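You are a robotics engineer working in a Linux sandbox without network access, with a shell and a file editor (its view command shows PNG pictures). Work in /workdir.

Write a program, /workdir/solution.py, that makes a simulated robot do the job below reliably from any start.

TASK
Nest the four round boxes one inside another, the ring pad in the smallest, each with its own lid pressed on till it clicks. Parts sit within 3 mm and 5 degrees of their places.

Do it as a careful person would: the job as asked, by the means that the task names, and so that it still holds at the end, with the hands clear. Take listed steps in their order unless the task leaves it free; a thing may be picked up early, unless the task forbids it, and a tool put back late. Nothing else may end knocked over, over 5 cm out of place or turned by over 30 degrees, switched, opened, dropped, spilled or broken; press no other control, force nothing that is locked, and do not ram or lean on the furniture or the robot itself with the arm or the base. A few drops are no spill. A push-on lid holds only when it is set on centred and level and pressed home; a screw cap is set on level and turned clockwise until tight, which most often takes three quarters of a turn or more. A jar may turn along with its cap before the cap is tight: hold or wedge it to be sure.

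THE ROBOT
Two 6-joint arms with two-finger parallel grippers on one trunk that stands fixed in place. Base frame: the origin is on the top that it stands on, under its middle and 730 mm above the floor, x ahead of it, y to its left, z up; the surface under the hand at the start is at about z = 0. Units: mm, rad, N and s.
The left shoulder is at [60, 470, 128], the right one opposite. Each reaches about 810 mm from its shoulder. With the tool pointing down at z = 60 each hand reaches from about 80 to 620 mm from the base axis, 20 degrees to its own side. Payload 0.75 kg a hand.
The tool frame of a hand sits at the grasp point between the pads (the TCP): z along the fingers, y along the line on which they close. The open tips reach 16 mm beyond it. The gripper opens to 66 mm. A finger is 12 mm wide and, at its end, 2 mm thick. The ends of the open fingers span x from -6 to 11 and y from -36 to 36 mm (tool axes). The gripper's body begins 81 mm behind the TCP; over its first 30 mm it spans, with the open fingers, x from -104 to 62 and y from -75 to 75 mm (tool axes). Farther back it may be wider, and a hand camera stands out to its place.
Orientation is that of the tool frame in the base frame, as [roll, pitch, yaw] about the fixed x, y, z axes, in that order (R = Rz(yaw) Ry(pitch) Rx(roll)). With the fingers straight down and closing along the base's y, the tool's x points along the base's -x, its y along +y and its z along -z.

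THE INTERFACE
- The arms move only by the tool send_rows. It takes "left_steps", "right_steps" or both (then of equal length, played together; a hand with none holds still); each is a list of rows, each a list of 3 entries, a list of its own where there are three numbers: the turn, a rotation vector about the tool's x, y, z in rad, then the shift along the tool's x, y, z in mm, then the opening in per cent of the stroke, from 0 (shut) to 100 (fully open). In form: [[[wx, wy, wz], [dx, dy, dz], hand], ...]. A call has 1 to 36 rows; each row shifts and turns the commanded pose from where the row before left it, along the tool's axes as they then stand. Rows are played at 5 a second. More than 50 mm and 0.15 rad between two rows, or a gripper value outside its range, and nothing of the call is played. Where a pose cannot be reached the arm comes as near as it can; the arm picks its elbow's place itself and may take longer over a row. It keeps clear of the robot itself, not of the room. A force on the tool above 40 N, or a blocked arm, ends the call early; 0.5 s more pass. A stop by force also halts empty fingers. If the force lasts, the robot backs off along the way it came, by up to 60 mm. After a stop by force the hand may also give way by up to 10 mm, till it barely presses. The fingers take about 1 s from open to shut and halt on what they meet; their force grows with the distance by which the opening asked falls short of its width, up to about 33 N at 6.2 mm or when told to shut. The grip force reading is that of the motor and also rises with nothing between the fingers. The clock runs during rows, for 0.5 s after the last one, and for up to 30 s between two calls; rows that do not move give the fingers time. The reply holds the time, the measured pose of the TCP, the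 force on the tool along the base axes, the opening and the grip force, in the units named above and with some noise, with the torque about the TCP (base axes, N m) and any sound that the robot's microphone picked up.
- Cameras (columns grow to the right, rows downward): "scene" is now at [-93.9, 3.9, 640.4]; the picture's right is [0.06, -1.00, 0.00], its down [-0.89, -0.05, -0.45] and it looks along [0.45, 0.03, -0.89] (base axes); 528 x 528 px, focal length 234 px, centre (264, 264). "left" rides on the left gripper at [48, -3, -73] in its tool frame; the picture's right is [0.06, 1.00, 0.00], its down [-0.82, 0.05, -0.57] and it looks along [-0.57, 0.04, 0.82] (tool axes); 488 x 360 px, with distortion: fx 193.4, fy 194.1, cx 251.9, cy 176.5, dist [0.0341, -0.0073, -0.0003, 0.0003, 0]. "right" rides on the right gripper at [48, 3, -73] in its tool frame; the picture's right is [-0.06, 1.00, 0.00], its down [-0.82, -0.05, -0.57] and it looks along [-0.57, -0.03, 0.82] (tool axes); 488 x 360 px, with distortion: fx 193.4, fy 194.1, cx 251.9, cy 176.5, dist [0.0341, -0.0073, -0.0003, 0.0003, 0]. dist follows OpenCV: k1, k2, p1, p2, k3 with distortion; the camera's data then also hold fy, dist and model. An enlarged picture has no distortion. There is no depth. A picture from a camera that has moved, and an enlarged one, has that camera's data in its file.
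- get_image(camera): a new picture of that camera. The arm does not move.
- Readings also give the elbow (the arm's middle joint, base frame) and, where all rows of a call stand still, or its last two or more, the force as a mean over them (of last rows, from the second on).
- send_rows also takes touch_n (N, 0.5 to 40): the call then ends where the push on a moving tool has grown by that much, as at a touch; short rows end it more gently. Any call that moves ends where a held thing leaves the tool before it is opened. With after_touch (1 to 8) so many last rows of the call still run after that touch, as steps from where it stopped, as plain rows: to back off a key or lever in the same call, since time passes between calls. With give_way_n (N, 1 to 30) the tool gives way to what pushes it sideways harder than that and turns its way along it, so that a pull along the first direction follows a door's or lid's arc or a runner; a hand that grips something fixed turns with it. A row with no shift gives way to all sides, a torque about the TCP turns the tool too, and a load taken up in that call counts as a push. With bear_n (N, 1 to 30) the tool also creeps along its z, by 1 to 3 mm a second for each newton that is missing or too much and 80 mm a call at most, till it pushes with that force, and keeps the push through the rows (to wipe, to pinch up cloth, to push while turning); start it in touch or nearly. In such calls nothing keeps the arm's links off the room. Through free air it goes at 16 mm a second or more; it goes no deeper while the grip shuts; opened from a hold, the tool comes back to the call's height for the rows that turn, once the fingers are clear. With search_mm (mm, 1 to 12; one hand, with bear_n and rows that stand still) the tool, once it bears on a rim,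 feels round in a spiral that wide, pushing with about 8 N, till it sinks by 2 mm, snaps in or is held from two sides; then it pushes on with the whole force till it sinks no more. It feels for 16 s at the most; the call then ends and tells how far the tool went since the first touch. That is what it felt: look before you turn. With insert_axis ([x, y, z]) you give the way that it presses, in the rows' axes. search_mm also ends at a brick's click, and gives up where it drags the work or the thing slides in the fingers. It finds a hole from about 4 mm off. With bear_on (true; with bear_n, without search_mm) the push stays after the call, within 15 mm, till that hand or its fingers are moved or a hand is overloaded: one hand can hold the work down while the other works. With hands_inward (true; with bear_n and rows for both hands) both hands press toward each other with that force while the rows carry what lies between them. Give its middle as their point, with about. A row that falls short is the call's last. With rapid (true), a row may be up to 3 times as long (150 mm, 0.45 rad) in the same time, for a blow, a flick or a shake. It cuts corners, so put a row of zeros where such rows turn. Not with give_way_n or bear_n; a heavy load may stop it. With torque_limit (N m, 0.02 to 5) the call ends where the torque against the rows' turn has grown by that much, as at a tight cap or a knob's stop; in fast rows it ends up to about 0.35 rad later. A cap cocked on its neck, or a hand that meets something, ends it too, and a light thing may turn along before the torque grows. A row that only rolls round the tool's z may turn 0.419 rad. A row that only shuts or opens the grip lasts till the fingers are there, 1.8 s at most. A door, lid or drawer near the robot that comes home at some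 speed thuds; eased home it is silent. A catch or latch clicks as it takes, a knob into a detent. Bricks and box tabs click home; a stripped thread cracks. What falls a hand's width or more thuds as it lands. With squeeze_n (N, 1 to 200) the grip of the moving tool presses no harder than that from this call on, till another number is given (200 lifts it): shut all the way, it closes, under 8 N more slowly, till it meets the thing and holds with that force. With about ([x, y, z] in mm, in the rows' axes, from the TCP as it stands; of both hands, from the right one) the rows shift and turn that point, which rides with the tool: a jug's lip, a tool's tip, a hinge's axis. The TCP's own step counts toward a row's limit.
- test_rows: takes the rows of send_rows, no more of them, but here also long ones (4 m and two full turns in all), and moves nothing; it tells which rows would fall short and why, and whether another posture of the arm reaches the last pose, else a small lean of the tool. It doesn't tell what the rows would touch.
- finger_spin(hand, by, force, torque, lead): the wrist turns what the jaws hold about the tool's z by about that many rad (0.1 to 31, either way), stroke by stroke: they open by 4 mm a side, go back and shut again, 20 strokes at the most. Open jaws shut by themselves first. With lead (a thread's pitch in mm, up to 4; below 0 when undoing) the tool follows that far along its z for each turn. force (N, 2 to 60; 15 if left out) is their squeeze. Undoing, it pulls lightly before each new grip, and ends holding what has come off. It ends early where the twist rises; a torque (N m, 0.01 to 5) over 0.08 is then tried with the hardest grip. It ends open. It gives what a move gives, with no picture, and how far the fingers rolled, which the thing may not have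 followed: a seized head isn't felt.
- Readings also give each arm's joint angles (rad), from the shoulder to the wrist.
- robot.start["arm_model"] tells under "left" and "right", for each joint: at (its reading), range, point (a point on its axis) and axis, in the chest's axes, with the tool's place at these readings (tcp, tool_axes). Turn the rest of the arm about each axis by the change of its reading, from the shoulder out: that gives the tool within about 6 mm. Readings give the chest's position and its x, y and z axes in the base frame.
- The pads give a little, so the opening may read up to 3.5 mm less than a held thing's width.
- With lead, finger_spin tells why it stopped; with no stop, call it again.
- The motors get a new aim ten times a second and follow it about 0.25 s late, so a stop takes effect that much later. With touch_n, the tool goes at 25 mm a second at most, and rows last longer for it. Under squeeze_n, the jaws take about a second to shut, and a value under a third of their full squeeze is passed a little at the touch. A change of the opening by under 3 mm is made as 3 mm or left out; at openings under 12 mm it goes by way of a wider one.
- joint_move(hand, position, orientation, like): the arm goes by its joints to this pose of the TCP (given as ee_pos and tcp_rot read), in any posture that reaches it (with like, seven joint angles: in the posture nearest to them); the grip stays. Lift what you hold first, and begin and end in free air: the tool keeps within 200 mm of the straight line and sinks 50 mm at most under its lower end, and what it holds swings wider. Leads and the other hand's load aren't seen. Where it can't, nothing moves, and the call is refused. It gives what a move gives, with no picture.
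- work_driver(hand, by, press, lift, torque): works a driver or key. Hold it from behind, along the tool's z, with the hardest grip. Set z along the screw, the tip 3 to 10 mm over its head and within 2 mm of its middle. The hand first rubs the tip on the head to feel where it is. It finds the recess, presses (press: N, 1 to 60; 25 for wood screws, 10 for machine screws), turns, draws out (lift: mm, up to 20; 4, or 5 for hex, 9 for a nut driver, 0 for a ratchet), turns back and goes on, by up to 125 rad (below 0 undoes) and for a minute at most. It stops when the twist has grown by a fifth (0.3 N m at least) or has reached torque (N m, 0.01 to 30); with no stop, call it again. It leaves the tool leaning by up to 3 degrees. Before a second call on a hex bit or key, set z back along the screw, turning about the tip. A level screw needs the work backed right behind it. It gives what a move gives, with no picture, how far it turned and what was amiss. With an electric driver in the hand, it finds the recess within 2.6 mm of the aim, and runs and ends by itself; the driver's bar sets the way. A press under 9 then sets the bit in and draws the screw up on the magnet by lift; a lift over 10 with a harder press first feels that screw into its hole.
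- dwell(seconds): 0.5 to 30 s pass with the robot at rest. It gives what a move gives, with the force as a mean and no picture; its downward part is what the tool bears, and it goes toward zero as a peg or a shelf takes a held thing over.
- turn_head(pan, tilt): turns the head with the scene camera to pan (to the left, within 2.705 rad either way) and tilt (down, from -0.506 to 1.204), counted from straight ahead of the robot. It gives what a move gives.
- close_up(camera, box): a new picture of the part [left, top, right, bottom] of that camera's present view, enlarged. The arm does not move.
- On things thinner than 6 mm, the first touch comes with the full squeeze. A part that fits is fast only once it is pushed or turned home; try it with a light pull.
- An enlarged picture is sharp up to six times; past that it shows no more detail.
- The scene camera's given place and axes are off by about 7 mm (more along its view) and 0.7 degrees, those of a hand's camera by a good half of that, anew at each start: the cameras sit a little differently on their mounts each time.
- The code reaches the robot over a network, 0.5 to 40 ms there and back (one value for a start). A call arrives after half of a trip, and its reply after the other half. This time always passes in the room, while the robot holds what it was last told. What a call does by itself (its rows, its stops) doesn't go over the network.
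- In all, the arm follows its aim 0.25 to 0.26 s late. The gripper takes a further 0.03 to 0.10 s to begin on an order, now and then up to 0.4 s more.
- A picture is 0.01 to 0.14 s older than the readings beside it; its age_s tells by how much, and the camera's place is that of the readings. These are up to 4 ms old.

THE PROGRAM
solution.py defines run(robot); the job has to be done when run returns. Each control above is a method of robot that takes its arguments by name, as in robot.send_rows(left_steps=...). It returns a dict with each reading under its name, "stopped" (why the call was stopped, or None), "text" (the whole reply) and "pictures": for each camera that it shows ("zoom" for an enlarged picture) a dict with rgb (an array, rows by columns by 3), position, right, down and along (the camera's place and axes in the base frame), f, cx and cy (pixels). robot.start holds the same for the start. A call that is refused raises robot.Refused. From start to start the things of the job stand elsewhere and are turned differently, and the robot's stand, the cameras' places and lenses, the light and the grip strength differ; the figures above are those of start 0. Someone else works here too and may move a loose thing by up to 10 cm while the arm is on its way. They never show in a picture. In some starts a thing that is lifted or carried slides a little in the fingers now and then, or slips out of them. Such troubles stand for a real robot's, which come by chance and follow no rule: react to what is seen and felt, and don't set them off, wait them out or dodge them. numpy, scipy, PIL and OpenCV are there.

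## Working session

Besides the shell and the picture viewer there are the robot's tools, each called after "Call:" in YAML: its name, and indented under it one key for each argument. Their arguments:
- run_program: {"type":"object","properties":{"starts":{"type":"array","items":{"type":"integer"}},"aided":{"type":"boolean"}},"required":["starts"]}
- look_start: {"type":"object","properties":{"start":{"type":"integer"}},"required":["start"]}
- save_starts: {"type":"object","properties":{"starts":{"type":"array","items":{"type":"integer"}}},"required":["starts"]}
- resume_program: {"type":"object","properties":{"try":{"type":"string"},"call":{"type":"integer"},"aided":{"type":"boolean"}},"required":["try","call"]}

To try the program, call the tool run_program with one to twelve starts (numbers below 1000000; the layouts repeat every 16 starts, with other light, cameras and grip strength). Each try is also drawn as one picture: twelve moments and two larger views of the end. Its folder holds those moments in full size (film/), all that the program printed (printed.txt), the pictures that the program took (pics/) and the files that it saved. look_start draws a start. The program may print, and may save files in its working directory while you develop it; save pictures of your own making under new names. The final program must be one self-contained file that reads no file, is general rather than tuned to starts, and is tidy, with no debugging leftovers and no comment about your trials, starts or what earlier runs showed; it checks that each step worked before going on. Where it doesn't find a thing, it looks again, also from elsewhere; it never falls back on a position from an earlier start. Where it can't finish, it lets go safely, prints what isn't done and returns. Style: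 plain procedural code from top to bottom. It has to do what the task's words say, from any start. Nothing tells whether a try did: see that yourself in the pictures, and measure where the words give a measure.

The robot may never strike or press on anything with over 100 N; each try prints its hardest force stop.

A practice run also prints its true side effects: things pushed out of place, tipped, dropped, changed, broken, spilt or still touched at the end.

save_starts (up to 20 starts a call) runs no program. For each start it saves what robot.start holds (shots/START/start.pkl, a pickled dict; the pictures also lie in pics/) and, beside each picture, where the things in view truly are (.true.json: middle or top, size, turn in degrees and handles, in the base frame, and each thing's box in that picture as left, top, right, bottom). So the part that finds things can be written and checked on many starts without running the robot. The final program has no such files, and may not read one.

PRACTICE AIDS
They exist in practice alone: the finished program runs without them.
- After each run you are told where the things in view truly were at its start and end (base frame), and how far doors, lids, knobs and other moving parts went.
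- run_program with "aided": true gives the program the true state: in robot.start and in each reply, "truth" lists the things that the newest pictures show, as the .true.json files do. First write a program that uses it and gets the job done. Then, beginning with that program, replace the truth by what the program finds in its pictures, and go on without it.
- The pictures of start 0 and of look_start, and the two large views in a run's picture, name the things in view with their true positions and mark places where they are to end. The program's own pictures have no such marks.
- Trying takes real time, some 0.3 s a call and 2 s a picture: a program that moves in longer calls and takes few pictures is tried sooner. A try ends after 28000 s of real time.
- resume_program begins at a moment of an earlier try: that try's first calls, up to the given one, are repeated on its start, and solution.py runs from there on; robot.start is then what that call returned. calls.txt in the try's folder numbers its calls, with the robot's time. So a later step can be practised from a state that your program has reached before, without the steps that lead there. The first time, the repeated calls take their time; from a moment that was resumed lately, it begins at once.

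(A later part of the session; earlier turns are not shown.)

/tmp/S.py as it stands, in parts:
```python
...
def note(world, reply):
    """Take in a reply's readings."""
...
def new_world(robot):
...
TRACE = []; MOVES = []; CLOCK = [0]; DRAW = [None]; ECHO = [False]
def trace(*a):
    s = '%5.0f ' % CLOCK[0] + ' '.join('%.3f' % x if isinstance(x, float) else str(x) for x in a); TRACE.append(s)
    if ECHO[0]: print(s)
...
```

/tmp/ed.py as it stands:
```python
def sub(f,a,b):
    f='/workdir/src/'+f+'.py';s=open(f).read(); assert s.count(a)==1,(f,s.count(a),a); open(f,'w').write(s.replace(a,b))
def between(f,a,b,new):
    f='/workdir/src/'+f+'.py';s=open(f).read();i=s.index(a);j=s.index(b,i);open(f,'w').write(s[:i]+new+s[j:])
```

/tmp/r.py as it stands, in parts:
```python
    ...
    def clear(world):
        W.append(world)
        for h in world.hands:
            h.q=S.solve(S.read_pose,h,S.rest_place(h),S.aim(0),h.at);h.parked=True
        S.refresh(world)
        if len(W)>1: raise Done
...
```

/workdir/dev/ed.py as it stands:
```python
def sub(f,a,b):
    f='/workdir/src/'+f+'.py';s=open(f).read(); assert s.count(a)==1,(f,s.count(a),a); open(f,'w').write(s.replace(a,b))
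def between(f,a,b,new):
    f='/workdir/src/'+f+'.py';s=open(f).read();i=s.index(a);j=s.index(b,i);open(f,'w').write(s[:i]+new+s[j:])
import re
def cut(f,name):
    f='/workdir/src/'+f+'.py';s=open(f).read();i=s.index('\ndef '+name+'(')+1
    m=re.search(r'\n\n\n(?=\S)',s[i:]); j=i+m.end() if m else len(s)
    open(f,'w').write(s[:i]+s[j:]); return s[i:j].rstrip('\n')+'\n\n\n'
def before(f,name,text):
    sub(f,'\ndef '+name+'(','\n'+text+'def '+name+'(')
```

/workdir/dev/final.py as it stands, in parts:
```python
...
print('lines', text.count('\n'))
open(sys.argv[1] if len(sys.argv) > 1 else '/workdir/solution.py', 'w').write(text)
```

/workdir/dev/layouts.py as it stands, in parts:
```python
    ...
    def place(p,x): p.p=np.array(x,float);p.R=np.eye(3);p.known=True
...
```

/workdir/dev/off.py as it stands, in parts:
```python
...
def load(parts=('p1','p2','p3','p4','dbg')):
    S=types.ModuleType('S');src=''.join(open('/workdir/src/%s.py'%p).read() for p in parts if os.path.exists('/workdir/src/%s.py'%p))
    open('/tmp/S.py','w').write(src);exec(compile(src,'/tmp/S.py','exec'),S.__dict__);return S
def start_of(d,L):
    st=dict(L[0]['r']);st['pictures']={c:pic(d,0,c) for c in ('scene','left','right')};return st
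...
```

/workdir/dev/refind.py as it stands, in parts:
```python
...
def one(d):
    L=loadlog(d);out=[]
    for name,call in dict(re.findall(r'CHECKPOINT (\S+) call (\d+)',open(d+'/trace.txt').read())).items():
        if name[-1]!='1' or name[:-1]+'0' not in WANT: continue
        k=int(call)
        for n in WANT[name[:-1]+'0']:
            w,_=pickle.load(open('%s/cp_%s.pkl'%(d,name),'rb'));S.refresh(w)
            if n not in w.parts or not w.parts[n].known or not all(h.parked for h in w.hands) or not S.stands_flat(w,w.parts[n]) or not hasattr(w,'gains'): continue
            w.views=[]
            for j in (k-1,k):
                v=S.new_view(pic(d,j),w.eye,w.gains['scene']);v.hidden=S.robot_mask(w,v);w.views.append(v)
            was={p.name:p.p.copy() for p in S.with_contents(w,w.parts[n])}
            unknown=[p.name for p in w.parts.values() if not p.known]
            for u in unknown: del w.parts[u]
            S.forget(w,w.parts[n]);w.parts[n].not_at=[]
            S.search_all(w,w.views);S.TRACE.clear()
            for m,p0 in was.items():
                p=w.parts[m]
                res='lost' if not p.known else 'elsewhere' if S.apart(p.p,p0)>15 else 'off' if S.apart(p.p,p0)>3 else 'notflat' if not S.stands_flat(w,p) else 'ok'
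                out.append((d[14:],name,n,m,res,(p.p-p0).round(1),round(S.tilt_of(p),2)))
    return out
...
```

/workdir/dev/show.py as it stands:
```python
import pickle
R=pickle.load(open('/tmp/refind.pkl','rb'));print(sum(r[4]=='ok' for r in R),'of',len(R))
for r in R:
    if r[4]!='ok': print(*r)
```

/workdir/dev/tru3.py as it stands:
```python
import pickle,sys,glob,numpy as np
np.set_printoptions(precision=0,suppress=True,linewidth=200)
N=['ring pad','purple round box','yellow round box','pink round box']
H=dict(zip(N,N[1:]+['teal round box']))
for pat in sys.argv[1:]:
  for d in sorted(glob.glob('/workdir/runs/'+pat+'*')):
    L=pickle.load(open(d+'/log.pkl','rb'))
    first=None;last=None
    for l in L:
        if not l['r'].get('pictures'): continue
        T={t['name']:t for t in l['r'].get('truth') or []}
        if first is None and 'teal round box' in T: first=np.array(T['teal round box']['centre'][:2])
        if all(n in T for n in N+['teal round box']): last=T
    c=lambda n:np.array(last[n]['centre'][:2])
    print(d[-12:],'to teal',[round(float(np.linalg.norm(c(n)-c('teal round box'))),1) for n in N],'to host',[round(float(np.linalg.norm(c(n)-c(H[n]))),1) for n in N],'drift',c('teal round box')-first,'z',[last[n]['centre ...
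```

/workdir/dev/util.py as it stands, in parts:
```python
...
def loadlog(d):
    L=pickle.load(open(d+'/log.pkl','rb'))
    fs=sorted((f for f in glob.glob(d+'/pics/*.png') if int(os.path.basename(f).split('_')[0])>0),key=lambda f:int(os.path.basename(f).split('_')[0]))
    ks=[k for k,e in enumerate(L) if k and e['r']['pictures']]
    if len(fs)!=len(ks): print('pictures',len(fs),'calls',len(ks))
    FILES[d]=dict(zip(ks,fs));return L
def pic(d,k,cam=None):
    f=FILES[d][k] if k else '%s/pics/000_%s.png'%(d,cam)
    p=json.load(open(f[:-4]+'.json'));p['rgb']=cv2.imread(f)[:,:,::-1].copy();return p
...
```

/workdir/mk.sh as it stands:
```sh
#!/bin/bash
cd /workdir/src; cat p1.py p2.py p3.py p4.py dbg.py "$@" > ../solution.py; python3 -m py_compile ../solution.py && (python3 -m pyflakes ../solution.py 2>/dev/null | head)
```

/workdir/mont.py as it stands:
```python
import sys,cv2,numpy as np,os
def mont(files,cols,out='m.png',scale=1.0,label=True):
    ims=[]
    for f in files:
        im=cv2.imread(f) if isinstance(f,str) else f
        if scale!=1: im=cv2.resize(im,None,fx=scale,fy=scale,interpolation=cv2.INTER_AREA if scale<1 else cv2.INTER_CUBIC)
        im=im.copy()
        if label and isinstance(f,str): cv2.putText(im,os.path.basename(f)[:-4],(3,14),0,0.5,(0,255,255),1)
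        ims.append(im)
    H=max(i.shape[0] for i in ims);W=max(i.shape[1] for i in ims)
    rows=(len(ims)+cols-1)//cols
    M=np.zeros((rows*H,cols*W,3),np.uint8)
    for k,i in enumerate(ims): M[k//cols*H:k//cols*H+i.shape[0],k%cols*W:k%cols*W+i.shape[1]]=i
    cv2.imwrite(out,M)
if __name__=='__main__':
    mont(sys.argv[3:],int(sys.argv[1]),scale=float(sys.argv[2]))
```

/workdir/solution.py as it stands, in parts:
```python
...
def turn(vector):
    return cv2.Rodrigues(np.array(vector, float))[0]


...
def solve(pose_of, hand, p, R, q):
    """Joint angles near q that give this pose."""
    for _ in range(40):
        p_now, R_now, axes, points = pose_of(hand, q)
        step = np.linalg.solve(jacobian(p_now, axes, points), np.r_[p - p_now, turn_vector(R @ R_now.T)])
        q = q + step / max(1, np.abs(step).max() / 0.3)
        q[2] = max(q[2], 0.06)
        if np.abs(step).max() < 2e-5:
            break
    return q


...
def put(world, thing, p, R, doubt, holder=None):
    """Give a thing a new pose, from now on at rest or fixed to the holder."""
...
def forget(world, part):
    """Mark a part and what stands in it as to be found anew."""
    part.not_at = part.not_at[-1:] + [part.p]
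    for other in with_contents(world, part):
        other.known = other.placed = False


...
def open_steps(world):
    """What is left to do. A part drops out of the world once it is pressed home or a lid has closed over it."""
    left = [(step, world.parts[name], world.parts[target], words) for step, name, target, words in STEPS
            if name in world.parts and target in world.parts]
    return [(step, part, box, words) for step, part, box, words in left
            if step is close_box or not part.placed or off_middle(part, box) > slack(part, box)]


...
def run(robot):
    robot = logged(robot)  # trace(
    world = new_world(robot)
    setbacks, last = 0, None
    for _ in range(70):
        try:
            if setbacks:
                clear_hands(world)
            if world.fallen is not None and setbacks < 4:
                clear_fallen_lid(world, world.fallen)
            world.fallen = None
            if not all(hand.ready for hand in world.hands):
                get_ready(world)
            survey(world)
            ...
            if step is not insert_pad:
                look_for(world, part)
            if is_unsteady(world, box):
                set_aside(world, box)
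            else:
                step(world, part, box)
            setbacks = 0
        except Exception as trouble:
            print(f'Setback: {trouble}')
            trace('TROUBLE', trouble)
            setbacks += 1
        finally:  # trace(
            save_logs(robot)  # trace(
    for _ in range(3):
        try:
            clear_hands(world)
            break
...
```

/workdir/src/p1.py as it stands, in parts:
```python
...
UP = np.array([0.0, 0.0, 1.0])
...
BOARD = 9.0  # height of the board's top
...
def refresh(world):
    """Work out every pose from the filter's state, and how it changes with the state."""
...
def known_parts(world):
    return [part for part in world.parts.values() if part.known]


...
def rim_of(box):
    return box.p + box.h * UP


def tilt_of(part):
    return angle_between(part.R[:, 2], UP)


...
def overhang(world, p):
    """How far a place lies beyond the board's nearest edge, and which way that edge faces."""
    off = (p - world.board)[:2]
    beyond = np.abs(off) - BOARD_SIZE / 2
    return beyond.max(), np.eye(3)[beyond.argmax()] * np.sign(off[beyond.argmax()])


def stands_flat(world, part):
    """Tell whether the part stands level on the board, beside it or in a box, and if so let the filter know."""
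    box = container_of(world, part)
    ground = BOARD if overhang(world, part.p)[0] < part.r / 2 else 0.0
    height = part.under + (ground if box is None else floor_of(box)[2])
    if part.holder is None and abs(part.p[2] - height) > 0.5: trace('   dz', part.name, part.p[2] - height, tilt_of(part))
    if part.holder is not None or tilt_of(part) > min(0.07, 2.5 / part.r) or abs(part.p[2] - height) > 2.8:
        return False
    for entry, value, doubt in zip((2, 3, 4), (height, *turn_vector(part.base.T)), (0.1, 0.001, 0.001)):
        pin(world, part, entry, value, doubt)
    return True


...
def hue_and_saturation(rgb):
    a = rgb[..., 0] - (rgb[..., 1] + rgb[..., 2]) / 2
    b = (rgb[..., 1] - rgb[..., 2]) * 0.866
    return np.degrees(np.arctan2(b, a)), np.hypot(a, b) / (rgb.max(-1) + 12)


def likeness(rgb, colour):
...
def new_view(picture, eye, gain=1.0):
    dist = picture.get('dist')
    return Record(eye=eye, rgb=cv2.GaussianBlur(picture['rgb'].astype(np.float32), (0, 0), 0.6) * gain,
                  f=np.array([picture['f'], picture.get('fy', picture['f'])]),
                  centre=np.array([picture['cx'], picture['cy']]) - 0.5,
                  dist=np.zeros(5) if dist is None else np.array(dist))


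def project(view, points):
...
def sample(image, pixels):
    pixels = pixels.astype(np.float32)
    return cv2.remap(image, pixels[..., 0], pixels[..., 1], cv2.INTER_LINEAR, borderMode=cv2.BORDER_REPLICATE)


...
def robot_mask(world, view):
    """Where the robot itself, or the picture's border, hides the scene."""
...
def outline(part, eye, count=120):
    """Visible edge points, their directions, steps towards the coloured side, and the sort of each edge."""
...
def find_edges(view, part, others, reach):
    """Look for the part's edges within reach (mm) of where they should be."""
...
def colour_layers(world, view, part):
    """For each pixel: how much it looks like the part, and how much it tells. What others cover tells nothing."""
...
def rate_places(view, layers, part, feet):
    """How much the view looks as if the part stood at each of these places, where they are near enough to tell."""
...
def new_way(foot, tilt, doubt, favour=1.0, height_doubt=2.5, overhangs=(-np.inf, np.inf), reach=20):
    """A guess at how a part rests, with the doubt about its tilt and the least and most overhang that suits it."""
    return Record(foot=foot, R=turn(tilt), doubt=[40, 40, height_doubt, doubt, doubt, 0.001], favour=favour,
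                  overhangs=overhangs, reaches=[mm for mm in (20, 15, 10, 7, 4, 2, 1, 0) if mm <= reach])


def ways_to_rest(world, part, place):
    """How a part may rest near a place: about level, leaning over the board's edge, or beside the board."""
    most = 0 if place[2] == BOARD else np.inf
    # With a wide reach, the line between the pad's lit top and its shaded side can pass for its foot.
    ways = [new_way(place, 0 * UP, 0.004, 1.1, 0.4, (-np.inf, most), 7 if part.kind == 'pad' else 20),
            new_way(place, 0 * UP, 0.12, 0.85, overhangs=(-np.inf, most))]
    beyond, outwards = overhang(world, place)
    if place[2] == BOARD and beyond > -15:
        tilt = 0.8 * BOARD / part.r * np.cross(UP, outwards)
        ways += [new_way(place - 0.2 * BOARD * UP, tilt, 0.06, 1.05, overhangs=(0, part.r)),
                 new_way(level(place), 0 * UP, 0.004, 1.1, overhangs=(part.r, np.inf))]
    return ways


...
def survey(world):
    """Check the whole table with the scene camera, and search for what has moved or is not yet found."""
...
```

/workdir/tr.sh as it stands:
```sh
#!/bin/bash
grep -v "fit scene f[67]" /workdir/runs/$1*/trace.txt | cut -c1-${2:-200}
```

```bash
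cd /workdir/dev && python3 - <<'E'
from ed import *
between('p1',"def ways_to_rest(","    beyond, outwards = overhang(world, place)",'''def ways_to_rest(world, part, place):
    """How a part may rest near a place: level, askew, leaning over the board's edge, or beside the board."""
    in_box = place[2] > BOARD
    borne = (-np.inf, np.inf if in_box else 0)
    # With a wide reach, the line between the pad's lit top and its shaded side can pass for its foot.
    ways = [new_way(place, 0 * UP, 0.004, 1.1, height_doubt=0.4, overhangs=borne,
                    reach=7 if part.kind == 'pad' else 20),
            new_way(place, 0 * UP, 0.12, 0.6 if in_box else 0.85, overhangs=borne)]
''')
sub('p1',"    if place[2] == BOARD and beyond > -15:","    if not in_box and beyond > -15:")
E
python3 refind.py 03 04 05 06 >/dev/null; python3 show.py | grep -v "^03[34]_start1[67]"
cat > /tmp/q.py <<'E'
import sys;sys.path.insert(0,'/workdir/dev')
from off import *
S=load()
for run,name in (('063_start812009','close_box_purple_2'),('063_start812004','close_box_purple_2'),('063_start812002','close_box_purple_2')):
    d='/workdir/runs/'+run;L=loadlog(d);w,_=pickle.load(open(d+'/cp_%s.pkl'%name,'rb'))
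    k=int([l for l in open(d+'/trace.txt') if 'CHECKPOINT '+name in l][0].split()[-1])
    j=[i for i in range(k+1,k+9) if L[i]['call']=='get_image'][0]
    for i in range(k+1,j):
        if 'left_tcp_rot' in L[i]['r']: S.note(w,L[i]['r'])
    cam=L[j]['kw']['camera'];h=[h for h in w.hands if h.name==cam][0]
    v=S.new_view(pic(d,j),h.eye,w.gains[cam]);v.hidden=S.robot_mask(w,v);p=w.parts['purple box']
    rim=S.project(v,p.p+S.RING*20.3+p.h*S.UP);rgb=S.sample(v.rgb,rim[None])[0];print(run,rgb.mean(0),np.array(S.hue_and_saturation(rgb)).mean(1),S.likeness(rgb,'purple'))
    p.known=False;lay=S.colour_layers(w,v,p)
    feet=p.p+np.mgrid[-10:11:5.,-10:11:5.,0:1].reshape(3,-1).T;print('rating',S.rate_places(v,lay,p,feet).max())
    patches = cv2.dilate((lay[..., 0] > 0.5).astype(np.uint8), np.ones((25, 25)));print(cv2.connectedComponentsWithStats(patches)[2][1:,:4].tolist(),rim.mean(0))
E
python3 /tmp/q.py
```

```text
143 of 156
034_start181 nest_open_box_yellow_1 pink box pink box notflat [ 0.8 -0.3  3.1] 0.06
060_start61173 nest_open_box_yellow_1 pink box pink box notflat [ 0.4 -0.2  3.3] 0.06
063_start812002 centre_closed_box_purple_1 yellow box yellow box notflat [ 1.  -0.9  2.7] 0.09
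063_start812007 nest_open_box_yellow_1 pink box yellow box off [-1.8  3.6 -0.3] 0.0
063_start812007 centre_closed_box_purple_1 yellow box yellow box notflat [ 2.6 -0.1  1.7] 0.11
063_start812010 nest_open_box_yellow_1 pink box yellow box off [ 0.4  3.6 -0.9] 0.0
063_start812009 [77.96 60.49 76.87] [-53.7   0.2] [0.47 0.27 0.04 0.27 0.26 0.66 0.93 1.   1.   0.94 0.78 0.66]
rating 0.55
[[227, 67, 59, 64], [295, 314, 26, 28]] [255.74 104.19]
063_start812004 [154.11 129.49  87.69] [38.48  0.35] [0. 0. 0. 0. 0. 0. 0. 0. 0. 0. 0. 0.]
rating 0.0
[[250, 93, 32, 35]] [666.18  -7.31]
063_start812002 [102.42  75.56  93.8 ] [-40.02   0.23] [0.14 0.   0.   0.   0.12 0.86 1.   1.   1.   1.   1.   0.68]
rating 0.55
[[223, 72, 59, 59], [306, 313, 26, 29]] [251.59 108.39]
```

```bash
cd /workdir/dev && sed -e 's/S.search_all(w,w.views);S.TRACE.clear()/S.search_all(w,w.views);print(name,n,was[n]);print("\\n".join(l for l in S.TRACE if "fit" not in l)[:700]);S.TRACE.clear()/' refind.py > _r.py; python3 _r.py 060_start61173 | grep -A6 "^nest_open_box_yellow_1";  python3 _r.py 063_start812002 | grep -A6 "^centre_closed_box_purple_1 yellow"; rm _r.py; ../tr.sh 060_start61173 | grep -B3 "STEP the yellow box in the pink one 1" | cut -c1-200;  ../tr.sh 063_start812002 | grep -B5 "STEP the purple box in the middle of the yellow one 1" | cut -c1-200
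```

```text
centre_closed_box_purple_1 yellow box [344.99 -42.09  15.03]
    0     cand yellow box [350.   -45.    15.02] 0.755
    0     cand yellow box [445. -65.   9.] 0.203
    0     way yellow box [342.22 -40.21  15.07] [-1. -0.] 128/308 beyond -157.783 score 140.800
    0     way yellow box [346.02 -43.02  17.76] [-81.  48.] 282/336 beyond -153.980 score 169.200
    0    dz yellow box 2.735 0.094
centre_closed_box_purple_1 purple lid [ 199.36 -131.63   24.04]
  177 TROUBLE the yellow box is not where it should be
  182    move l [329.  450.7 184.8] short [ 1.   0.5 -0.8] [-2.9  4.6 -1.7  1.  -1.2 -4.1] F [ 5.  -0.8  2.1] st 384
  184    board [292.   6.   9.]
  184 STEP the yellow box in the pink one 1
  462 CHECKPOINT centre_closed_box_purple_0 call 242
  462 TROUBLE injected
  469    move r [ 329.1 -451.8  183.4] short [0.7 0.5 0.6] [ 1.   4.2 -6.1  0.9  4.9  1.2] F [ 2.2  2.3 -2.9] st 384
  470    board [340. -46.   9.]
  470    dz yellow lid -1.523 0.176
  470 STEP the purple box in the middle of the yellow one 1
```

```bash
cd /workdir/dev && python3 - <<'E'
from ed import *
between('p1',"    # With a wide reach, the line between","    beyond, outwards = overhang(world, place)",'''    # A narrow reach can miss the right edges, and a wide one can lock on to the wrong ones.
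    ways = [new_way(place, 0 * UP, 0.004, 1.1, height_doubt=0.4, overhangs=borne, reach=reach) for reach in (7, 20)]
    ways.append(new_way(place, 0 * UP, 0.12, 0.6 if in_box else 0.85, overhangs=borne))
''')
E
python3 refind.py 03 04 05 06 >/dev/null; python3 show.py | grep -v "^03[34]_start1[67]"
cat > firstsurvey.py <<'E'
"""first survey of logged runs: an older build against the present sources"""
from off import *
import multiprocessing as mp
def build(dir):
    S=types.ModuleType('S');exec(compile(''.join(open('/workdir/%s/%s.py'%(dir,p)).read() for p in ('p1','p2','p3','p4','dbg')),'S','exec'),S.__dict__);return S
A,B=build(sys.argv[1]),build('src')
def one(d):
    L=loadlog(d)
    ks=[k for k,e in enumerate(L) if e['call']=='close_up' and e['kw']['camera']=='scene'][:2]
    if len(ks)<2 or ks[1]!=ks[0]+1: return None
    out=[]
    for S,tag in ((A,sys.argv[1]),(B,None)):
        cache='/tmp/fs_%s_%s.pkl'%(tag,d[14:])
        if tag and os.path.exists(cache): out.append(pickle.load(open(cache,'rb')));continue
        todo=list(ks)
        robot=types.SimpleNamespace(start=start_of(d,L),close_up=lambda **kw:{'pictures':{'zoom':pic(d,todo.pop(0))}})
        w=S.new_world(robot);S.note(w,[e['r'] for e in L[:ks[0]] if 'left_tcp_rot' in e['r']][-1]);S.TRACE.clear()
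        S.survey(w)
        out.append({n:(p.p.round(1),round(S.tilt_of(p),2),int(p.met),int(p.expected)) for n,p in w.parts.items() if p.known})
        if tag: pickle.dump(out[-1],open(cache,'wb'))
    return d[14:],out
if __name__=='__main__':
    ds={d.split('start')[1]:d for d in sorted(os.path.dirname(f) for f in glob.glob('/workdir/runs/0[3-9]*/log.pkl'))}
    with mp.Pool(2) as pool: R=[r for r in pool.map(one,list(ds.values()),1) if r]
    for run,(a,b) in R:
        for n in set(a)|set(b):
            if n not in a or n not in b or np.linalg.norm(a[n][0]-b[n][0])>4.5 or abs(a[n][1]-b[n][1])>.06: print(run,n,*a.get(n,[None]),'->',*b.get(n,[None]))
    print(len(R),'runs')
E
(time python3 firstsurvey.py src_061) > /tmp/fs.txt 2>&1; cat /tmp/fs.txt
```

```text
144 of 156
060_start61173 nest_open_box_yellow_1 pink box pink box notflat [ 0.4 -0.2  3.3] 0.06
063_start812002 centre_closed_box_purple_1 yellow box yellow box notflat [ 1.  -0.9  2.7] 0.09
063_start812007 nest_open_box_yellow_1 pink box yellow box off [-1.8  3.6 -0.3] 0.0
063_start812007 centre_closed_box_purple_1 yellow box yellow box notflat [ 2.6 -0.1  1.7] 0.11
063_start812010 nest_open_box_yellow_1 pink box yellow box off [ 0.4  3.6 -0.9] 0.0
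Still running in the background as job /tmp/bash_jobs.1000/dae5fff3bc13 (pid 21878).
```

```bash
cd /workdir && grep -B4 "STEP the purple box in the middle of the yellow one 1" runs/063_start812002/trace.txt runs/063_start812007/trace.txt | grep fit | cut -c1-200; grep -B4 "STEP the yellow box in the pink one 1" runs/060_start61173/trace.txt | grep fit; cd dev; cat > _r.py <<'E'
from off import *
S=load();d='/workdir/runs/063_start812002';name='centre_closed_box_purple_1';L=loadlog(d)
k=int([l for l in open(d+'/trace.txt') if 'CHECKPOINT '+name in l][0].split()[-1])
w,_=pickle.load(open(d+'/cp_%s.pkl'%name,'rb'));S.refresh(w);p=w.parts['yellow box'];ims=[]
v=S.new_view(pic(d,k),w.eye,w.gains['scene']);v.hidden=S.robot_mask(w,v)
c=S.project(v,S.rim_of(p)).astype(int)
for reach in (0.8,7):
    e=S.find_edges(v,p,S.known_parts(w),reach)
    im=cv2.resize(np.clip(v.rgb*1.4,0,255).astype(np.uint8)[c[1]-60:c[1]+60,max(c[0]-60,0):max(c[0]-60,0)+120,::-1].copy(),None,fx=5,fy=5,interpolation=cv2.INTER_CUBIC);o=np.array([max(c[0]-60,0),c[1]-60])
    for x in S.project(v,S.outline(p,v.eye)[0]): cv2.circle(im,tuple(((x-o+.5)*5).astype(int)),1,(255,255,255),-1)
    for x,n,f in zip(e.pixels,e.normal,e.offset): cv2.circle(im,tuple(((x+n*f-o+.5)*5).astype(int)),2,(0,255,0) if abs(f)<1 else (255,0,0),-1)
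    ims.append(im)
cv2.imwrite('/tmp/m.png',np.hstack(ims))
E
python3 _r.py; rm _r.py
```

```text
runs/063_start812002/trace.txt-  470    fit scene f687 teb:189/197 pib:233/254 yeb:169/331 tel:152/171 pil:162/177 yel:161/182 pul:107/128
runs/063_start812007/trace.txt-  476    fit scene f674 teb:187/187 pib:289/313 yeb:208/277 tel:156/171 pil:160/177 yel:164/183 pul:104/127
  184    fit scene f687 teb:185/185 pib:161/277 yeb:262/266 tel:158/169 pil:161/177 yel:168/180 pul:108/128
```

View /tmp/m.png

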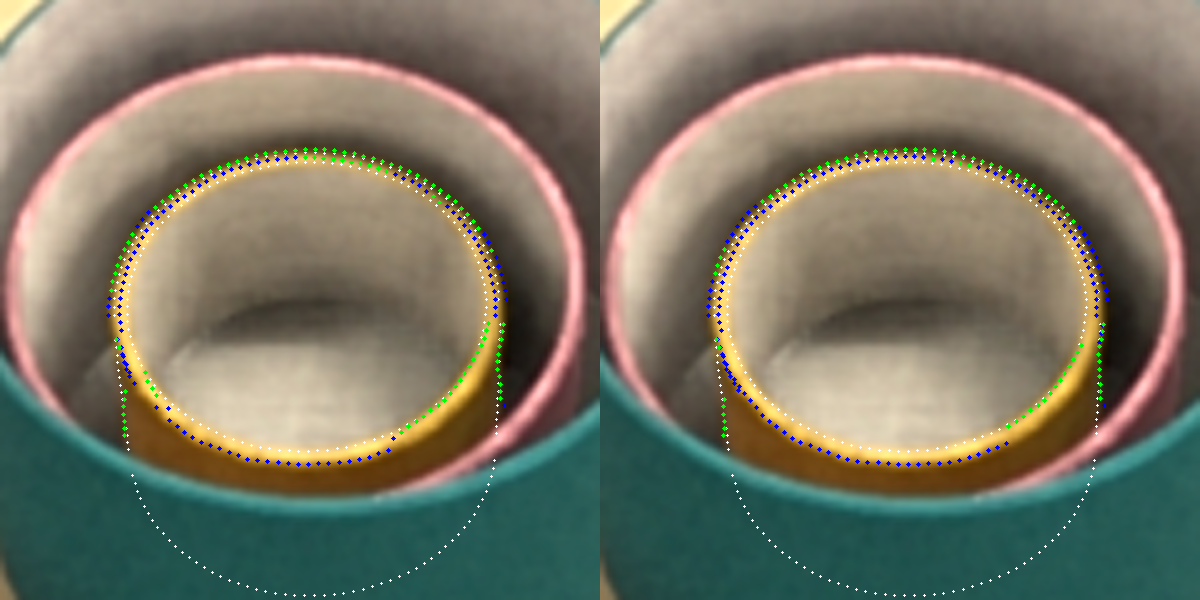

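```bash
cd /workdir/dev && cat /tmp/fs.txt; python3 - <<'E'
from ed import *
sub('p1',"""    if part.holder is not None or tilt_of(part) > min(0.07, 2.5 / part.r) or abs(part.p[2] - height) > 2.8:
        return False
""","""    # Of a box within another, little but the rim shows, and that tells tilt and height less well.
    leeway = 2 if box is not None and part.kind == 'box' else 1
    if part.holder or max(tilt_of(part) / min(0.07, 2.5 / part.r), abs(part.p[2] - height) / 2.8) > leeway:
        return False
""")
E
```

```text
(no output)
```

```bash
cd /workdir/dev && cat /tmp/fs.txt; python3 refind.py 03 04 05 06 >/dev/null; python3 show.py | grep -v "^03[34]_start1[67]"
```

```text
036_start31015 grey pad [238.1 -17.    9. ] 0.0 117 227 -> [228.1 -16.2   9. ] 0.0 176 230
045_start60032 grey pad [106.7 -25.5   8.8] 0.16 164 174 -> [102.1 -24.8   9. ] 0.0 134 190
045_start60096 grey pad [104.8 -24.9   8.9] 0.15 180 187 -> [100.2 -24.3   9. ] 0.0 154 200
045_start60096 purple lid [406.8  11.9   6.3] 0.32 127 191 -> [401.7  11.3   9. ] 0.0 120 171
047_start40032 grey pad [118.3 -21.1   8.7] 0.14 186 190 -> [113.3 -21.1   9. ] 0.0 163 206
81 runs

real	14m59.974s
user	28m9.090s
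sys	0m52.284s
147 of 156
063_start812007 nest_open_box_yellow_1 pink box yellow box off [-1.8  3.6 -0.3] 0.0
063_start812010 nest_open_box_yellow_1 pink box yellow box off [ 0.4  3.6 -0.9] 0.0
```

```bash
cd /workdir && cat > src/x10.py <<'E'


_get_ready = get_ready
def get_ready(world):
    _get_ready(world)
    pad, lid = world.parts['grey pad'], world.parts['yellow lid']
    if lid.known:
        put(world, pad, lid.p + [8, 20, -1], turn([-0.4, 0, 0]), [1, 1, 1, .01, .01, .001]); pad.known = True
        trace('TROUBLE-INJECT false pad', pad.p)

_is_unsteady = is_unsteady; _DONE = {}
def is_unsteady(world, box):
    _, part, box, words = open_steps(world)[0]
    _DONE[words] = _DONE.get(words, 0) + 1
    if _DONE[words] <= 2 and 'ring pad' not in words:
        if _DONE[words] == 1:
            thing = (part, box)[(len(_DONE) + int(world.robot.start['pictures']['scene']['rgb'].sum())) % 2]
            trace('TROUBLE-INJECT forget', thing.name, thing.p); forget(world, thing); thing.not_at = []
        raise RuntimeError('injected')
    return _is_unsteady(world, box)
E
./mk.sh x10.py && python3 - <<'E'
s=open('/workdir/solution.py').read()
a="    for _ in range(40):\n        try:"
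assert s.count(a)==1
s=s.replace(a,"    for _ in range(70):\n        try:").replace("            print(f'Setback: {trouble}')","            if str(trouble) != 'injected': print(f'Setback: {trouble}')")
open('/workdir/solution.py','w').write(s)
E
```

```text
(no output)
```

Call:
run_program:
  starts: [812007,812002,812004,812009,812010,812000]
  aided: true

```text
start 812007: the program ran to its end; ended at 806 s after 495 calls; force stops 0; side effects: none; picture: runs/064_start812007/film.png
truly, at the start (base frame, mm): pink round box middle [246.0, -269.0, 45.0], turned -157.0 degrees; yellow round box middle [479.0, 212.0, 34.0], turned -131.0 degrees; purple round box middle [206.0, 89.0, 22.0], turned 124.0 degrees; ring pad middle [230.0, -9.0, 20.0], turned 103.0 degrees; teal round lid middle [280.0, 344.0, 28.0], turned -42.0 degrees; pink round lid middle [432.0, -281.0, 25.0], turned 139.0 degrees; yellow round lid middle [486.0, 356.0, 23.0], turned -148.0 degrees; purple round lid middle [480.0, 79.0, 23.0], turned 104.0 degrees; teal round box middle [345.0, 55.0, 57.0], turned -90.0 degrees; round box board middle [345.0, 55.0, 5.0], turned 90.0 degrees
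truly, at the end (base frame, mm): teal round lid middle [344.0, 55.0, 103.0], turned -68.0 degrees; teal round box middle [344.0, 55.0, 57.0], turned -92.0 degrees; round box board middle [345.0, 55.0, 5.0], turned 90.0 degrees
Setback: no hand can take the grey pad to its place
Setback: no hand can take the grey pad to its place
Setback: the purple lid is not where it should be

start 812002: the program ran to its end; ended at 880 s after 548 calls; force stops 0; side effects: none; picture: runs/064_start812002/film.png
truly, at the start (base frame, mm): pink round box middle [249.0, -391.0, 43.0], turned 157.0 degrees; yellow round box middle [486.0, 102.0, 34.0], turned 10.0 degrees; purple round box middle [204.0, -128.0, 22.0], turned 159.0 degrees; ring pad middle [237.0, 45.0, 20.0], turned 89.0 degrees; teal round lid middle [289.0, 256.0, 28.0], turned -72.0 degrees; pink round lid middle [484.0, -298.0, 26.0], turned -35.0 degrees; yellow round lid middle [480.0, 264.0, 23.0], turned -47.0 degrees; purple round lid middle [306.0, -182.0, 23.0], turned -19.0 degrees; teal round box middle [345.0, -45.0, 57.0], turned -90.0 degrees; round box board middle [345.0, -45.0, 5.0], turned 90.0 degrees
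truly, at the end (base frame, mm): teal round lid middle [345.0, -44.0, 103.0], turned -89.0 degrees; teal round box middle [345.0, -44.0, 57.0], turned -89.0 degrees; round box board middle [345.0, -45.0, 5.0], turned 90.0 degrees
Setback: no hand can take the grey pad to its place
Setback: no hand can take the grey pad to its place

start 812004: the program ran to its end; ended at 667 s after 428 calls; force stops 0; side effects: none; picture: runs/064_start812004/film.png
truly, at the start (base frame, mm): pink round box middle [173.0, -255.0, 45.0], turned 161.0 degrees; yellow round box middle [449.0, 114.0, 34.0], turned 92.0 degrees; purple round box middle [151.0, -38.0, 22.0], turned 177.0 degrees; ring pad middle [149.0, 58.0, 20.0], turned 69.0 degrees; teal round lid middle [233.0, 240.0, 28.0], turned -90.0 degrees; pink round lid middle [387.0, -182.0, 26.0], turned 103.0 degrees; yellow round lid middle [393.0, 354.0, 22.0], turned 113.0 degrees; purple round lid middle [366.0, -337.0, 20.0], turned -168.0 degrees; teal round box middle [295.0, 5.0, 57.0], turned -90.0 degrees; round box board middle [295.0, 5.0, 5.0], turned 90.0 degrees
truly, at the end (base frame, mm): teal round lid middle [295.0, 4.0, 103.0], turned -101.0 degrees
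Setback: no hand can take the grey pad to its place
Setback: no hand can take the grey pad to its place

start 812009: the program ran to its end; ended at 880 s after 553 calls; force stops 0; side effects: none; picture: runs/064_start812009/film.png
truly, at the start (base frame, mm): pink round box middle [204.0, -212.0, 45.0], turned 162.0 degrees; yellow round box middle [486.0, 155.0, 34.0], turned -7.0 degrees; purple round box middle [201.0, -93.0, 22.0], turned -114.0 degrees; ring pad middle [212.0, 9.0, 20.0], turned 126.0 degrees; teal round lid middle [270.0, 321.0, 28.0], turned -61.0 degrees; pink round lid middle [448.0, -273.0, 26.0], turned -54.0 degrees; yellow round lid middle [493.0, 330.0, 21.0], turned -35.0 degrees; purple round lid middle [495.0, -4.0, 23.0], turned -151.0 degrees; teal round box middle [345.0, 5.0, 57.0], turned -90.0 degrees; round box board middle [345.0, 5.0, 5.0], turned 90.0 degrees
truly, at the end (base frame, mm): teal round lid middle [346.0, 4.0, 103.0], turned -84.0 degrees
Setback: no hand can take the grey pad to its place
Setback: no hand can take the grey pad to its place

start 812010: the program ran to its end; ended at 794 s after 509 calls; force stops 0; side effects: none; picture: runs/064_start812010/film.png
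truly, at the start (base frame, mm): pink round box middle [202.0, -271.0, 45.0], turned -104.0 degrees; yellow round box middle [420.0, 203.0, 34.0], turned 169.0 degrees; purple round box middle [160.0, 37.0, 22.0], turned -93.0 degrees; ring pad middle [170.0, 110.0, 20.0], turned -90.0 degrees; teal round lid middle [233.0, 240.0, 28.0], turned -90.0 degrees; pink round lid middle [373.0, -277.0, 26.0], turned -74.0 degrees; yellow round lid middle [403.0, 331.0, 25.0], turned -128.0 degrees; purple round lid middle [413.0, -57.0, 23.0], turned 2.0 degrees; teal round box middle [295.0, 5.0, 57.0], turned -90.0 degrees; round box board middle [295.0, 5.0, 5.0], turned 90.0 degrees
truly, at the end (base frame, mm): teal round lid middle [295.0, 5.0, 103.0], turned -103.0 degrees
Setback: no hand can take the grey pad to its place
Setback: no hand can take the grey pad to its place

start 812000: the program ran to its end; ended at 842 s after 546 calls; force stops 0; side effects: none; picture: runs/064_start812000/film.png
truly, at the start (base frame, mm): pink round box middle [151.0, -274.0, 45.0], turned 16.0 degrees; yellow round box middle [401.0, 136.0, 34.0], turned -106.0 degrees; purple round box middle [118.0, -97.0, 22.0], turned 144.0 degrees; ring pad middle [100.0, -25.0, 20.0], turned -48.0 degrees; teal round lid middle [177.0, 292.0, 28.0], turned -169.0 degrees; pink round lid middle [354.0, -170.0, 26.0], turned 98.0 degrees; yellow round lid middle [348.0, 330.0, 25.0], turned 98.0 degrees; purple round lid middle [402.0, 10.0, 23.0], turned -98.0 degrees; teal round box middle [245.0, 5.0, 57.0], turned -90.0 degrees; round box board middle [245.0, 5.0, 5.0], turned 90.0 degrees
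truly, at the end (base frame, mm): teal round lid middle [245.0, 5.0, 103.0], turned 180.0 degrees
Setback: no hand can take the grey pad to its place
Setback: no hand can take the grey pad to its place
```

```bash
cd /workdir && cat chk.sh; ./chk.sh 064; python3 dev/final.py && cp solution.py final_065.py && cp -r src src_065 && diff final_061.py solution.py; awk 'length>120' solution.py | head
```

```text
#!/bin/bash
cd /workdir; python3 dev/tru3.py $1 | sed 's/\.0//g; s/z \[31, 31, 39, 48\] tilt 0 lids \[47, 66, 84, 103\]/OK/'; python3 dev/slide.py $1
for d in runs/$1*; do s=$(grep -E "TROUBLE|MISSED|thud|STEP.* [2-9]$" $d/trace.txt | sed -E 's/ +/ /g' | cut -c1-60 | tr '\n' '|'); [ -n "$s" ] && echo "$(basename $d | cut -c10-) $s"; done
_start812000 to teal [1, 1, 0, 0] to host [0, 1, 0, 0] drift [0. 0.] OK
_start812002 to teal [1, 0, 0, 0] to host [1, 0, 0, 0] drift [0. 1.] OK
_start812004 to teal [2.2, 2, 1, 0] to host [1, 2.2, 1, 0] drift [ 0. -1.] OK
_start812007 to teal [2.2, 2, 1, 1] to host [1, 1, 1.4, 1] drift [-1.  0.] z [31, 31, 39, 48] tilt 0 lids [0, 66, 84, 103]
_start812009 to teal [0, 1.4, 1, 0] to host [1.4, 1, 1, 0] drift [ 1. -1.] OK
_start812010 to teal [1.4, 1, 1, 0] to host [1, 1.4, 1, 0] drift [0. 0.] OK
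064_start812002 purple lid@492 [-3.3 -0.   1. ] [217.  -6.]
064_start812007 grey pad@163 [1.3 0.  4. ] [-3.  0.]; yellow lid@579 [ 0.3 -0.2  3.3] [11. -3.]; pink lid@694 [2.1 0.4 2.1] [ 4. 19.]; pink lid@694 [0.9 0.3 4.9] [ -7. -52.]
064_start812009 purple lid@234 [2.9 0.  2.9] [-4. -1.]
064_start812010 purple lid@224 [-0.9  0.  -1.1] [46.  0.]; pink box@277 [0.7 1.3 2. ] [-11.   4.]; pink box@280 [-0.1 -0.7  1.6] [ 4. -1.]
812000  34 TROUBLE-INJECT false pad [359.31 347.18 8. ]| 34 TROUBLE no hand can take the grey pad to its place| 71 TROUBLE no hand can take the grey pad to its place| 102 STEP the ring pad in the purple box 2| 198 TROUBLE-INJECT forget purple box [115.48 -97.69 9. ]| 198 TROUBLE injected| 206 TROUBLE injected| 208 STEP the lid on the purple box 2| 257 TROUBLE-INJECT forget pink box [ 147.39 -275.35 9. ]| 257 TROUBLE injected| 266 TROUBLE injected| 268 STEP the pink box in the teal one 2| 306 TROUBLE-INJECT forget pink box [253.56 2.96 12.01]| 306 TROUBLE injected| 322 TROUBLE injected| 364 TROUBLE-INJECT forget purple lid [116.56 -98.12 24.05]| 364 TROUBLE injected| 372 TROUBLE injected| 374 STEP the purple box in the middle of the yellow one 2| 473 TROUBLE-INJECT forget yellow box [257.05 5.1 15.01]| 473 TROUBLE injected| 516 TROUBLE injected| 574 TROUBLE-INJECT forget yellow lid [256.74 6. 50.18]| 574 TROUBLE injected| 581 TROUBLE injected| 583 STEP the yellow box in the middle of the pink one 2| 613 TROUBLE-INJECT forget pink box [254.87 3.03 12.02]| 613 TROUBLE injected| 654 TROUBLE injected| 704 TROUBLE-INJECT forget pink lid [253.89 1.23 67.12]| 704 TROUBLE injected| 712 TROUBLE injected| 714 STEP the pink box in the middle of the teal one 2| 738 TROUBLE-INJECT forget teal box [245.02 2.99 8.99]| 738 TROUBLE injected| 784 TROUBLE injected|
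812002  33 TROUBLE-INJECT false pad [482. 283.14 6.27]| 33 TROUBLE no hand can take the grey pad to its place| 69 TROUBLE no hand can take the grey pad to its place| 100 STEP the ring pad in the purple box 2| 188 TROUBLE-INJECT forget purple box [ 200.64 -131.23 9. ]| 188 TROUBLE injected| 196 TROUBLE injected| 198 STEP the lid on the purple box 2| 239 TROUBLE-INJECT forget pink box [ 246.55 -388.51 9.55]| 239 TROUBLE injected| 247 TROUBLE injected| 249 STEP the pink box in the teal one 2| 287 TROUBLE-INJECT forget pink box [348.8 -48.07 12.02]| 287 TROUBLE injected| 300 TROUBLE injected| 408 TROUBLE-INJECT forget purple lid [ 199.24 -131.22 24.04| 408 TROUBLE injected| 415 TROUBLE injected| 417 STEP the purple box in the middle of the yellow one 2| 459 TROUBLE-INJECT forget yellow box [357.81 -50.97 15. ]| 459 TROUBLE injected| 520 TROUBLE injected| 576 TROUBLE-INJECT forget yellow lid [358.04 -50.69 50.18]| 576 TROUBLE injected| 584 TROUBLE injected| 586 STEP the yellow box in the middle of the pink one 2| 611 TROUBLE-INJECT forget pink box [349.2 -47.63 12.01]| 611 TROUBLE injected| 694 TROUBLE injected| 743 TROUBLE-INJECT forget pink lid [350.48 -46.54 67.12]| 743 TROUBLE injected| 750 TROUBLE injected| 752 STEP the pink box in the middle of the teal one 2| 778 TROUBLE-INJECT forget teal box [341.53 -44.33 8.99]| 778 TROUBLE injected| 816 TROUBLE injected|
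812004  35 TROUBLE-INJECT false pad [406.45 368.5 5.93]| 35 TROUBLE no hand can take the grey pad to its place| 72 TROUBLE no hand can take the grey pad to its place| 104 STEP the ring pad in the purple box 2| 192 TROUBLE-INJECT forget purple lid [ 362.47 -337.59 5.83]| 192 TROUBLE injected| 200 TROUBLE injected| 202 STEP the lid on the purple box 2| 248 TROUBLE-INJECT forget teal box [297.23 5.12 9.01]| 248 TROUBLE injected| 256 TROUBLE injected| 259 STEP the pink box in the teal one 2| 298 TROUBLE-INJECT forget yellow box [452.12 113.66 8.98]| 298 TROUBLE injected| 306 TROUBLE injected| 308 STEP the yellow box in the pink one 2| 345 TROUBLE-INJECT forget yellow box [314.97 5.06 15.01]| 345 TROUBLE injected| 359 TROUBLE injected| 411 TROUBLE-INJECT forget yellow lid [397.85 352.24 6.59]| 411 TROUBLE injected| 419 TROUBLE injected| 421 STEP the lid on the yellow box 2| 469 TROUBLE-INJECT forget pink box [306.37 2.09 12. ]| 469 TROUBLE injected| 484 TROUBLE injected| 520 TROUBLE-INJECT forget pink lid [ 387.78 -182.85 9. ]| 520 TROUBLE injected| 527 TROUBLE injected| 529 STEP the lid on the pink box 2| 574 TROUBLE-INJECT forget teal box [297.38 4.78 9. ]| 574 TROUBLE injected| 582 TROUBLE injected| 584 STEP the pink box in the middle of the teal one 2| 609 TROUBLE-INJECT forget teal lid [236.38 240.97 9. ]| 609 TROUBLE injected| 616 TROUBLE injected| 618 STEP the lid on the teal box 2|
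812007  39 TROUBLE-INJECT false pad [492.18 376.86 6.57]| 39 TROUBLE no hand can take the grey pad to its place| 76 TROUBLE no hand can take the grey pad to its place| 108 STEP the ring pad in the purple box 2| 200 TROUBLE-INJECT forget purple lid [479.25 79.47 9. ]| 200 TROUBLE injected| 209 TROUBLE injected| 211 STEP the lid on the purple box 2| 235 TROUBLE the purple lid is not where it should be| 244 STEP the lid on the purple box 3| 307 TROUBLE-INJECT forget teal box [345.12 54.28 9. ]| 307 TROUBLE injected| 316 TROUBLE injected| 318 STEP the pink box in the teal one 2| 418 TROUBLE-INJECT forget yellow box [478.15 212.88 9. ]| 418 TROUBLE injected| 426 TROUBLE injected| 428 STEP the yellow box in the pink one 2| 466 STEP the yellow box in the pink one 3| 488 TROUBLE-INJECT forget yellow box [358. 54.4 14.98]| 488 TROUBLE injected| 502 TROUBLE injected| 548 TROUBLE-INJECT forget yellow lid [481.61 355.13 8.22]| 548 TROUBLE injected| 556 TROUBLE injected| 558 STEP the lid on the yellow box 2| 601 TROUBLE-INJECT forget pink box [354.01 53.44 12.01]| 601 TROUBLE injected| 615 TROUBLE injected| 664 TROUBLE-INJECT forget pink lid [ 434.36 -279.99 7.73]| 664 TROUBLE injected| 671 TROUBLE injected| 673 STEP the lid on the pink box 2| 710 TROUBLE-INJECT forget teal box [345.19 51.96 9. ]| 710 TROUBLE injected| 718 TROUBLE injected| 720 STEP the pink box in the middle of the teal one 2| 744 TROUBLE-INJECT forget teal lid [277.17 343.57 9. ]| 744 TROUBLE injected| 751 TROUBLE injected| 753 STEP the lid on the teal box 2|
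812009  34 TROUBLE-INJECT false pad [503.01 344.19 4.41]| 34 TROUBLE no hand can take the grey pad to its place| 70 TROUBLE no hand can take the grey pad to its place| 102 STEP the ring pad in the purple box 2| 195 TROUBLE-INJECT forget purple box [200.66 -95.48 9. ]| 195 TROUBLE injected| 203 TROUBLE injected| 205 STEP the lid on the purple box 2| 256 TROUBLE-INJECT forget pink box [ 202.63 -215.05 9. ]| 256 TROUBLE injected| 264 TROUBLE injected| 266 STEP the pink box in the teal one 2| 313 TROUBLE-INJECT forget pink box [354.54 2.19 12.02]| 313 TROUBLE injected| 329 TROUBLE injected| 380 STEP the yellow box in the pink one 2| 404 TROUBLE-INJECT forget purple lid [200.69 -93.37 24.04]| 404 TROUBLE injected| 411 TROUBLE injected| 413 STEP the purple box in the middle of the yellow one 2| 459 TROUBLE-INJECT forget yellow box [354.47 0. 14.99]| 459 TROUBLE injected| 503 TROUBLE injected| 565 TROUBLE-INJECT forget yellow lid [353.59 0.78 50.17]| 565 TROUBLE injected| 573 TROUBLE injected| 575 STEP the yellow box in the middle of the pink one 2| 603 TROUBLE-INJECT forget pink box [354.6 2.18 12.02]| 603 TROUBLE injected| 651 TROUBLE injected| 707 TROUBLE-INJECT forget pink lid [354.44 0.61 67.13]| 707 TROUBLE injected| 714 TROUBLE injected| 717 STEP the pink box in the middle of the teal one 2| 762 TROUBLE-INJECT forget teal box [345.78 0.96 8.99]| 762 TROUBLE injected| 818 TROUBLE injected|
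812010  34 TROUBLE-INJECT false pad [414.92 349.53 8.01]| 34 TROUBLE no hand can take the grey pad to its place| 71 TROUBLE no hand can take the grey pad to its place| 102 STEP the ring pad in the purple box 2| 135 MISSED purple box 0 190| 187 TROUBLE-INJECT forget purple box [174.14 -22.63 9. ]| 187 TROUBLE injected| 195 TROUBLE injected| 198 STEP the lid on the purple box 2| 244 TROUBLE-INJECT forget pink box [ 201.1 -274.17 9. ]| 244 TROUBLE injected| 252 TROUBLE injected| 255 STEP the pink box in the teal one 2| 297 TROUBLE-INJECT forget pink box [305.91 0.82 12.02]| 297 TROUBLE injected| 311 TROUBLE injected| 356 TROUBLE-INJECT forget purple lid [173.09 -23.67 24.05]| 356 TROUBLE injected| 364 TROUBLE injected| 366 STEP the purple box in the middle of the yellow one 2| 424 TROUBLE-INJECT forget yellow box [316.51 2.83 15.01]| 424 TROUBLE injected| 473 TROUBLE injected| 527 TROUBLE-INJECT forget yellow lid [315.78 2.97 50.16]| 527 TROUBLE injected| 534 TROUBLE injected| 537 STEP the yellow box in the middle of the pink one 2| 562 TROUBLE-INJECT forget pink box [306.62 0.33 12.01]| 562 TROUBLE injected| 596 TROUBLE injected| 648 TROUBLE-INJECT forget pink lid [306.45 -0.03 67.13]| 648 TROUBLE injected| 656 TROUBLE injected| 658 STEP the pink box in the middle of the teal one 2| 698 TROUBLE-INJECT forget teal box [296.68 2.56 8.99]| 698 TROUBLE injected| 730 TROUBLE injected|
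unused: []
long: []
lines 1581
277c277,279
<     if part.holder is not None or tilt_of(part) > min(0.07, 2.5 / part.r) or abs(part.p[2] - height) > 2.8:
---
>     # Of a box within another, little but the rim shows, and that tells tilt and height less well.
>     leeway = 2 if box is not None and part.kind == 'box' else 1
>     if part.holder or max(tilt_of(part) / min(0.07, 2.5 / part.r), abs(part.p[2] - height) / 2.8) > leeway:
568c570
<     """How much the view looks as if the part stood at each of these places."""
---
>     """How much the view looks as if the part stood at each of these places, where they are near enough to tell."""
583c585
<     return rating
---
>     return rating * (part.r * view.f[0] > 8 * length(feet - view.eye.p))
615c617
< def new_way(foot, tilt, doubt, favour=1.0, height_doubt=2.5, overhangs=(-np.inf, np.inf)):
---
> def new_way(foot, tilt, doubt, favour=1.0, height_doubt=2.5, overhangs=(-np.inf, np.inf), reach=20):
618c620
<                   overhangs=overhangs)
---
>                   overhangs=overhangs, reaches=[mm for mm in (20, 15, 10, 7, 4, 2, 1, 0) if mm <= reach])
622,625c624,629
<     """How a part may rest near a place: about level, leaning over the board's edge, or beside the board."""
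<     most = 0 if place[2] == BOARD else np.inf
<     ways = [new_way(place, 0 * UP, doubt, favour, overhangs=(-np.inf, most))
<             for doubt, favour in ((0.004, 1.1), (0.12, 1.0))]
---
>     """How a part may rest near a place: level, askew, leaning over the board's edge, or beside the board."""
>     in_box = place[2] > BOARD
>     borne = (-np.inf, np.inf if in_box else 0)
>     # A narrow reach can miss the right edges, and a wide one can lock on to the wrong ones.
>     ways = [new_way(place, 0 * UP, 0.004, 1.1, height_doubt=0.4, overhangs=borne, reach=reach) for reach in (7, 20)]
>     ways.append(new_way(place, 0 * UP, 0.12, 0.6 if in_box else 0.85, overhangs=borne))
627c631
<     if place[2] == BOARD and beyond > -15:
---
>     if not in_box and beyond > -15:
653c657
<             fit(world, views, [part], (20, 15, 10, 7, 4, 2, 1, 0))
---
>             fit(world, views, [part], way.reaches)
656c660
<             if is_seen(part) and (best is None or score > best[0]):
---
>             if is_seen(part) and apart(part.p, way.foot) < part.r + 20 and (best is None or score > best[0]):
1023a1028,1035
> def confirm(world, part):
>     """Forget a part that neither the scene camera nor a view from above shows where it is thought to be."""
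>     if part.known and not is_seen(part):
>         look_down(world, part.p)
>         if not is_seen(part):
>             forget(world, part)
> 
> 
1547a1560,1562
>             if setbacks >= 2:
>                 confirm(world, box)
>                 confirm(world, part)
```

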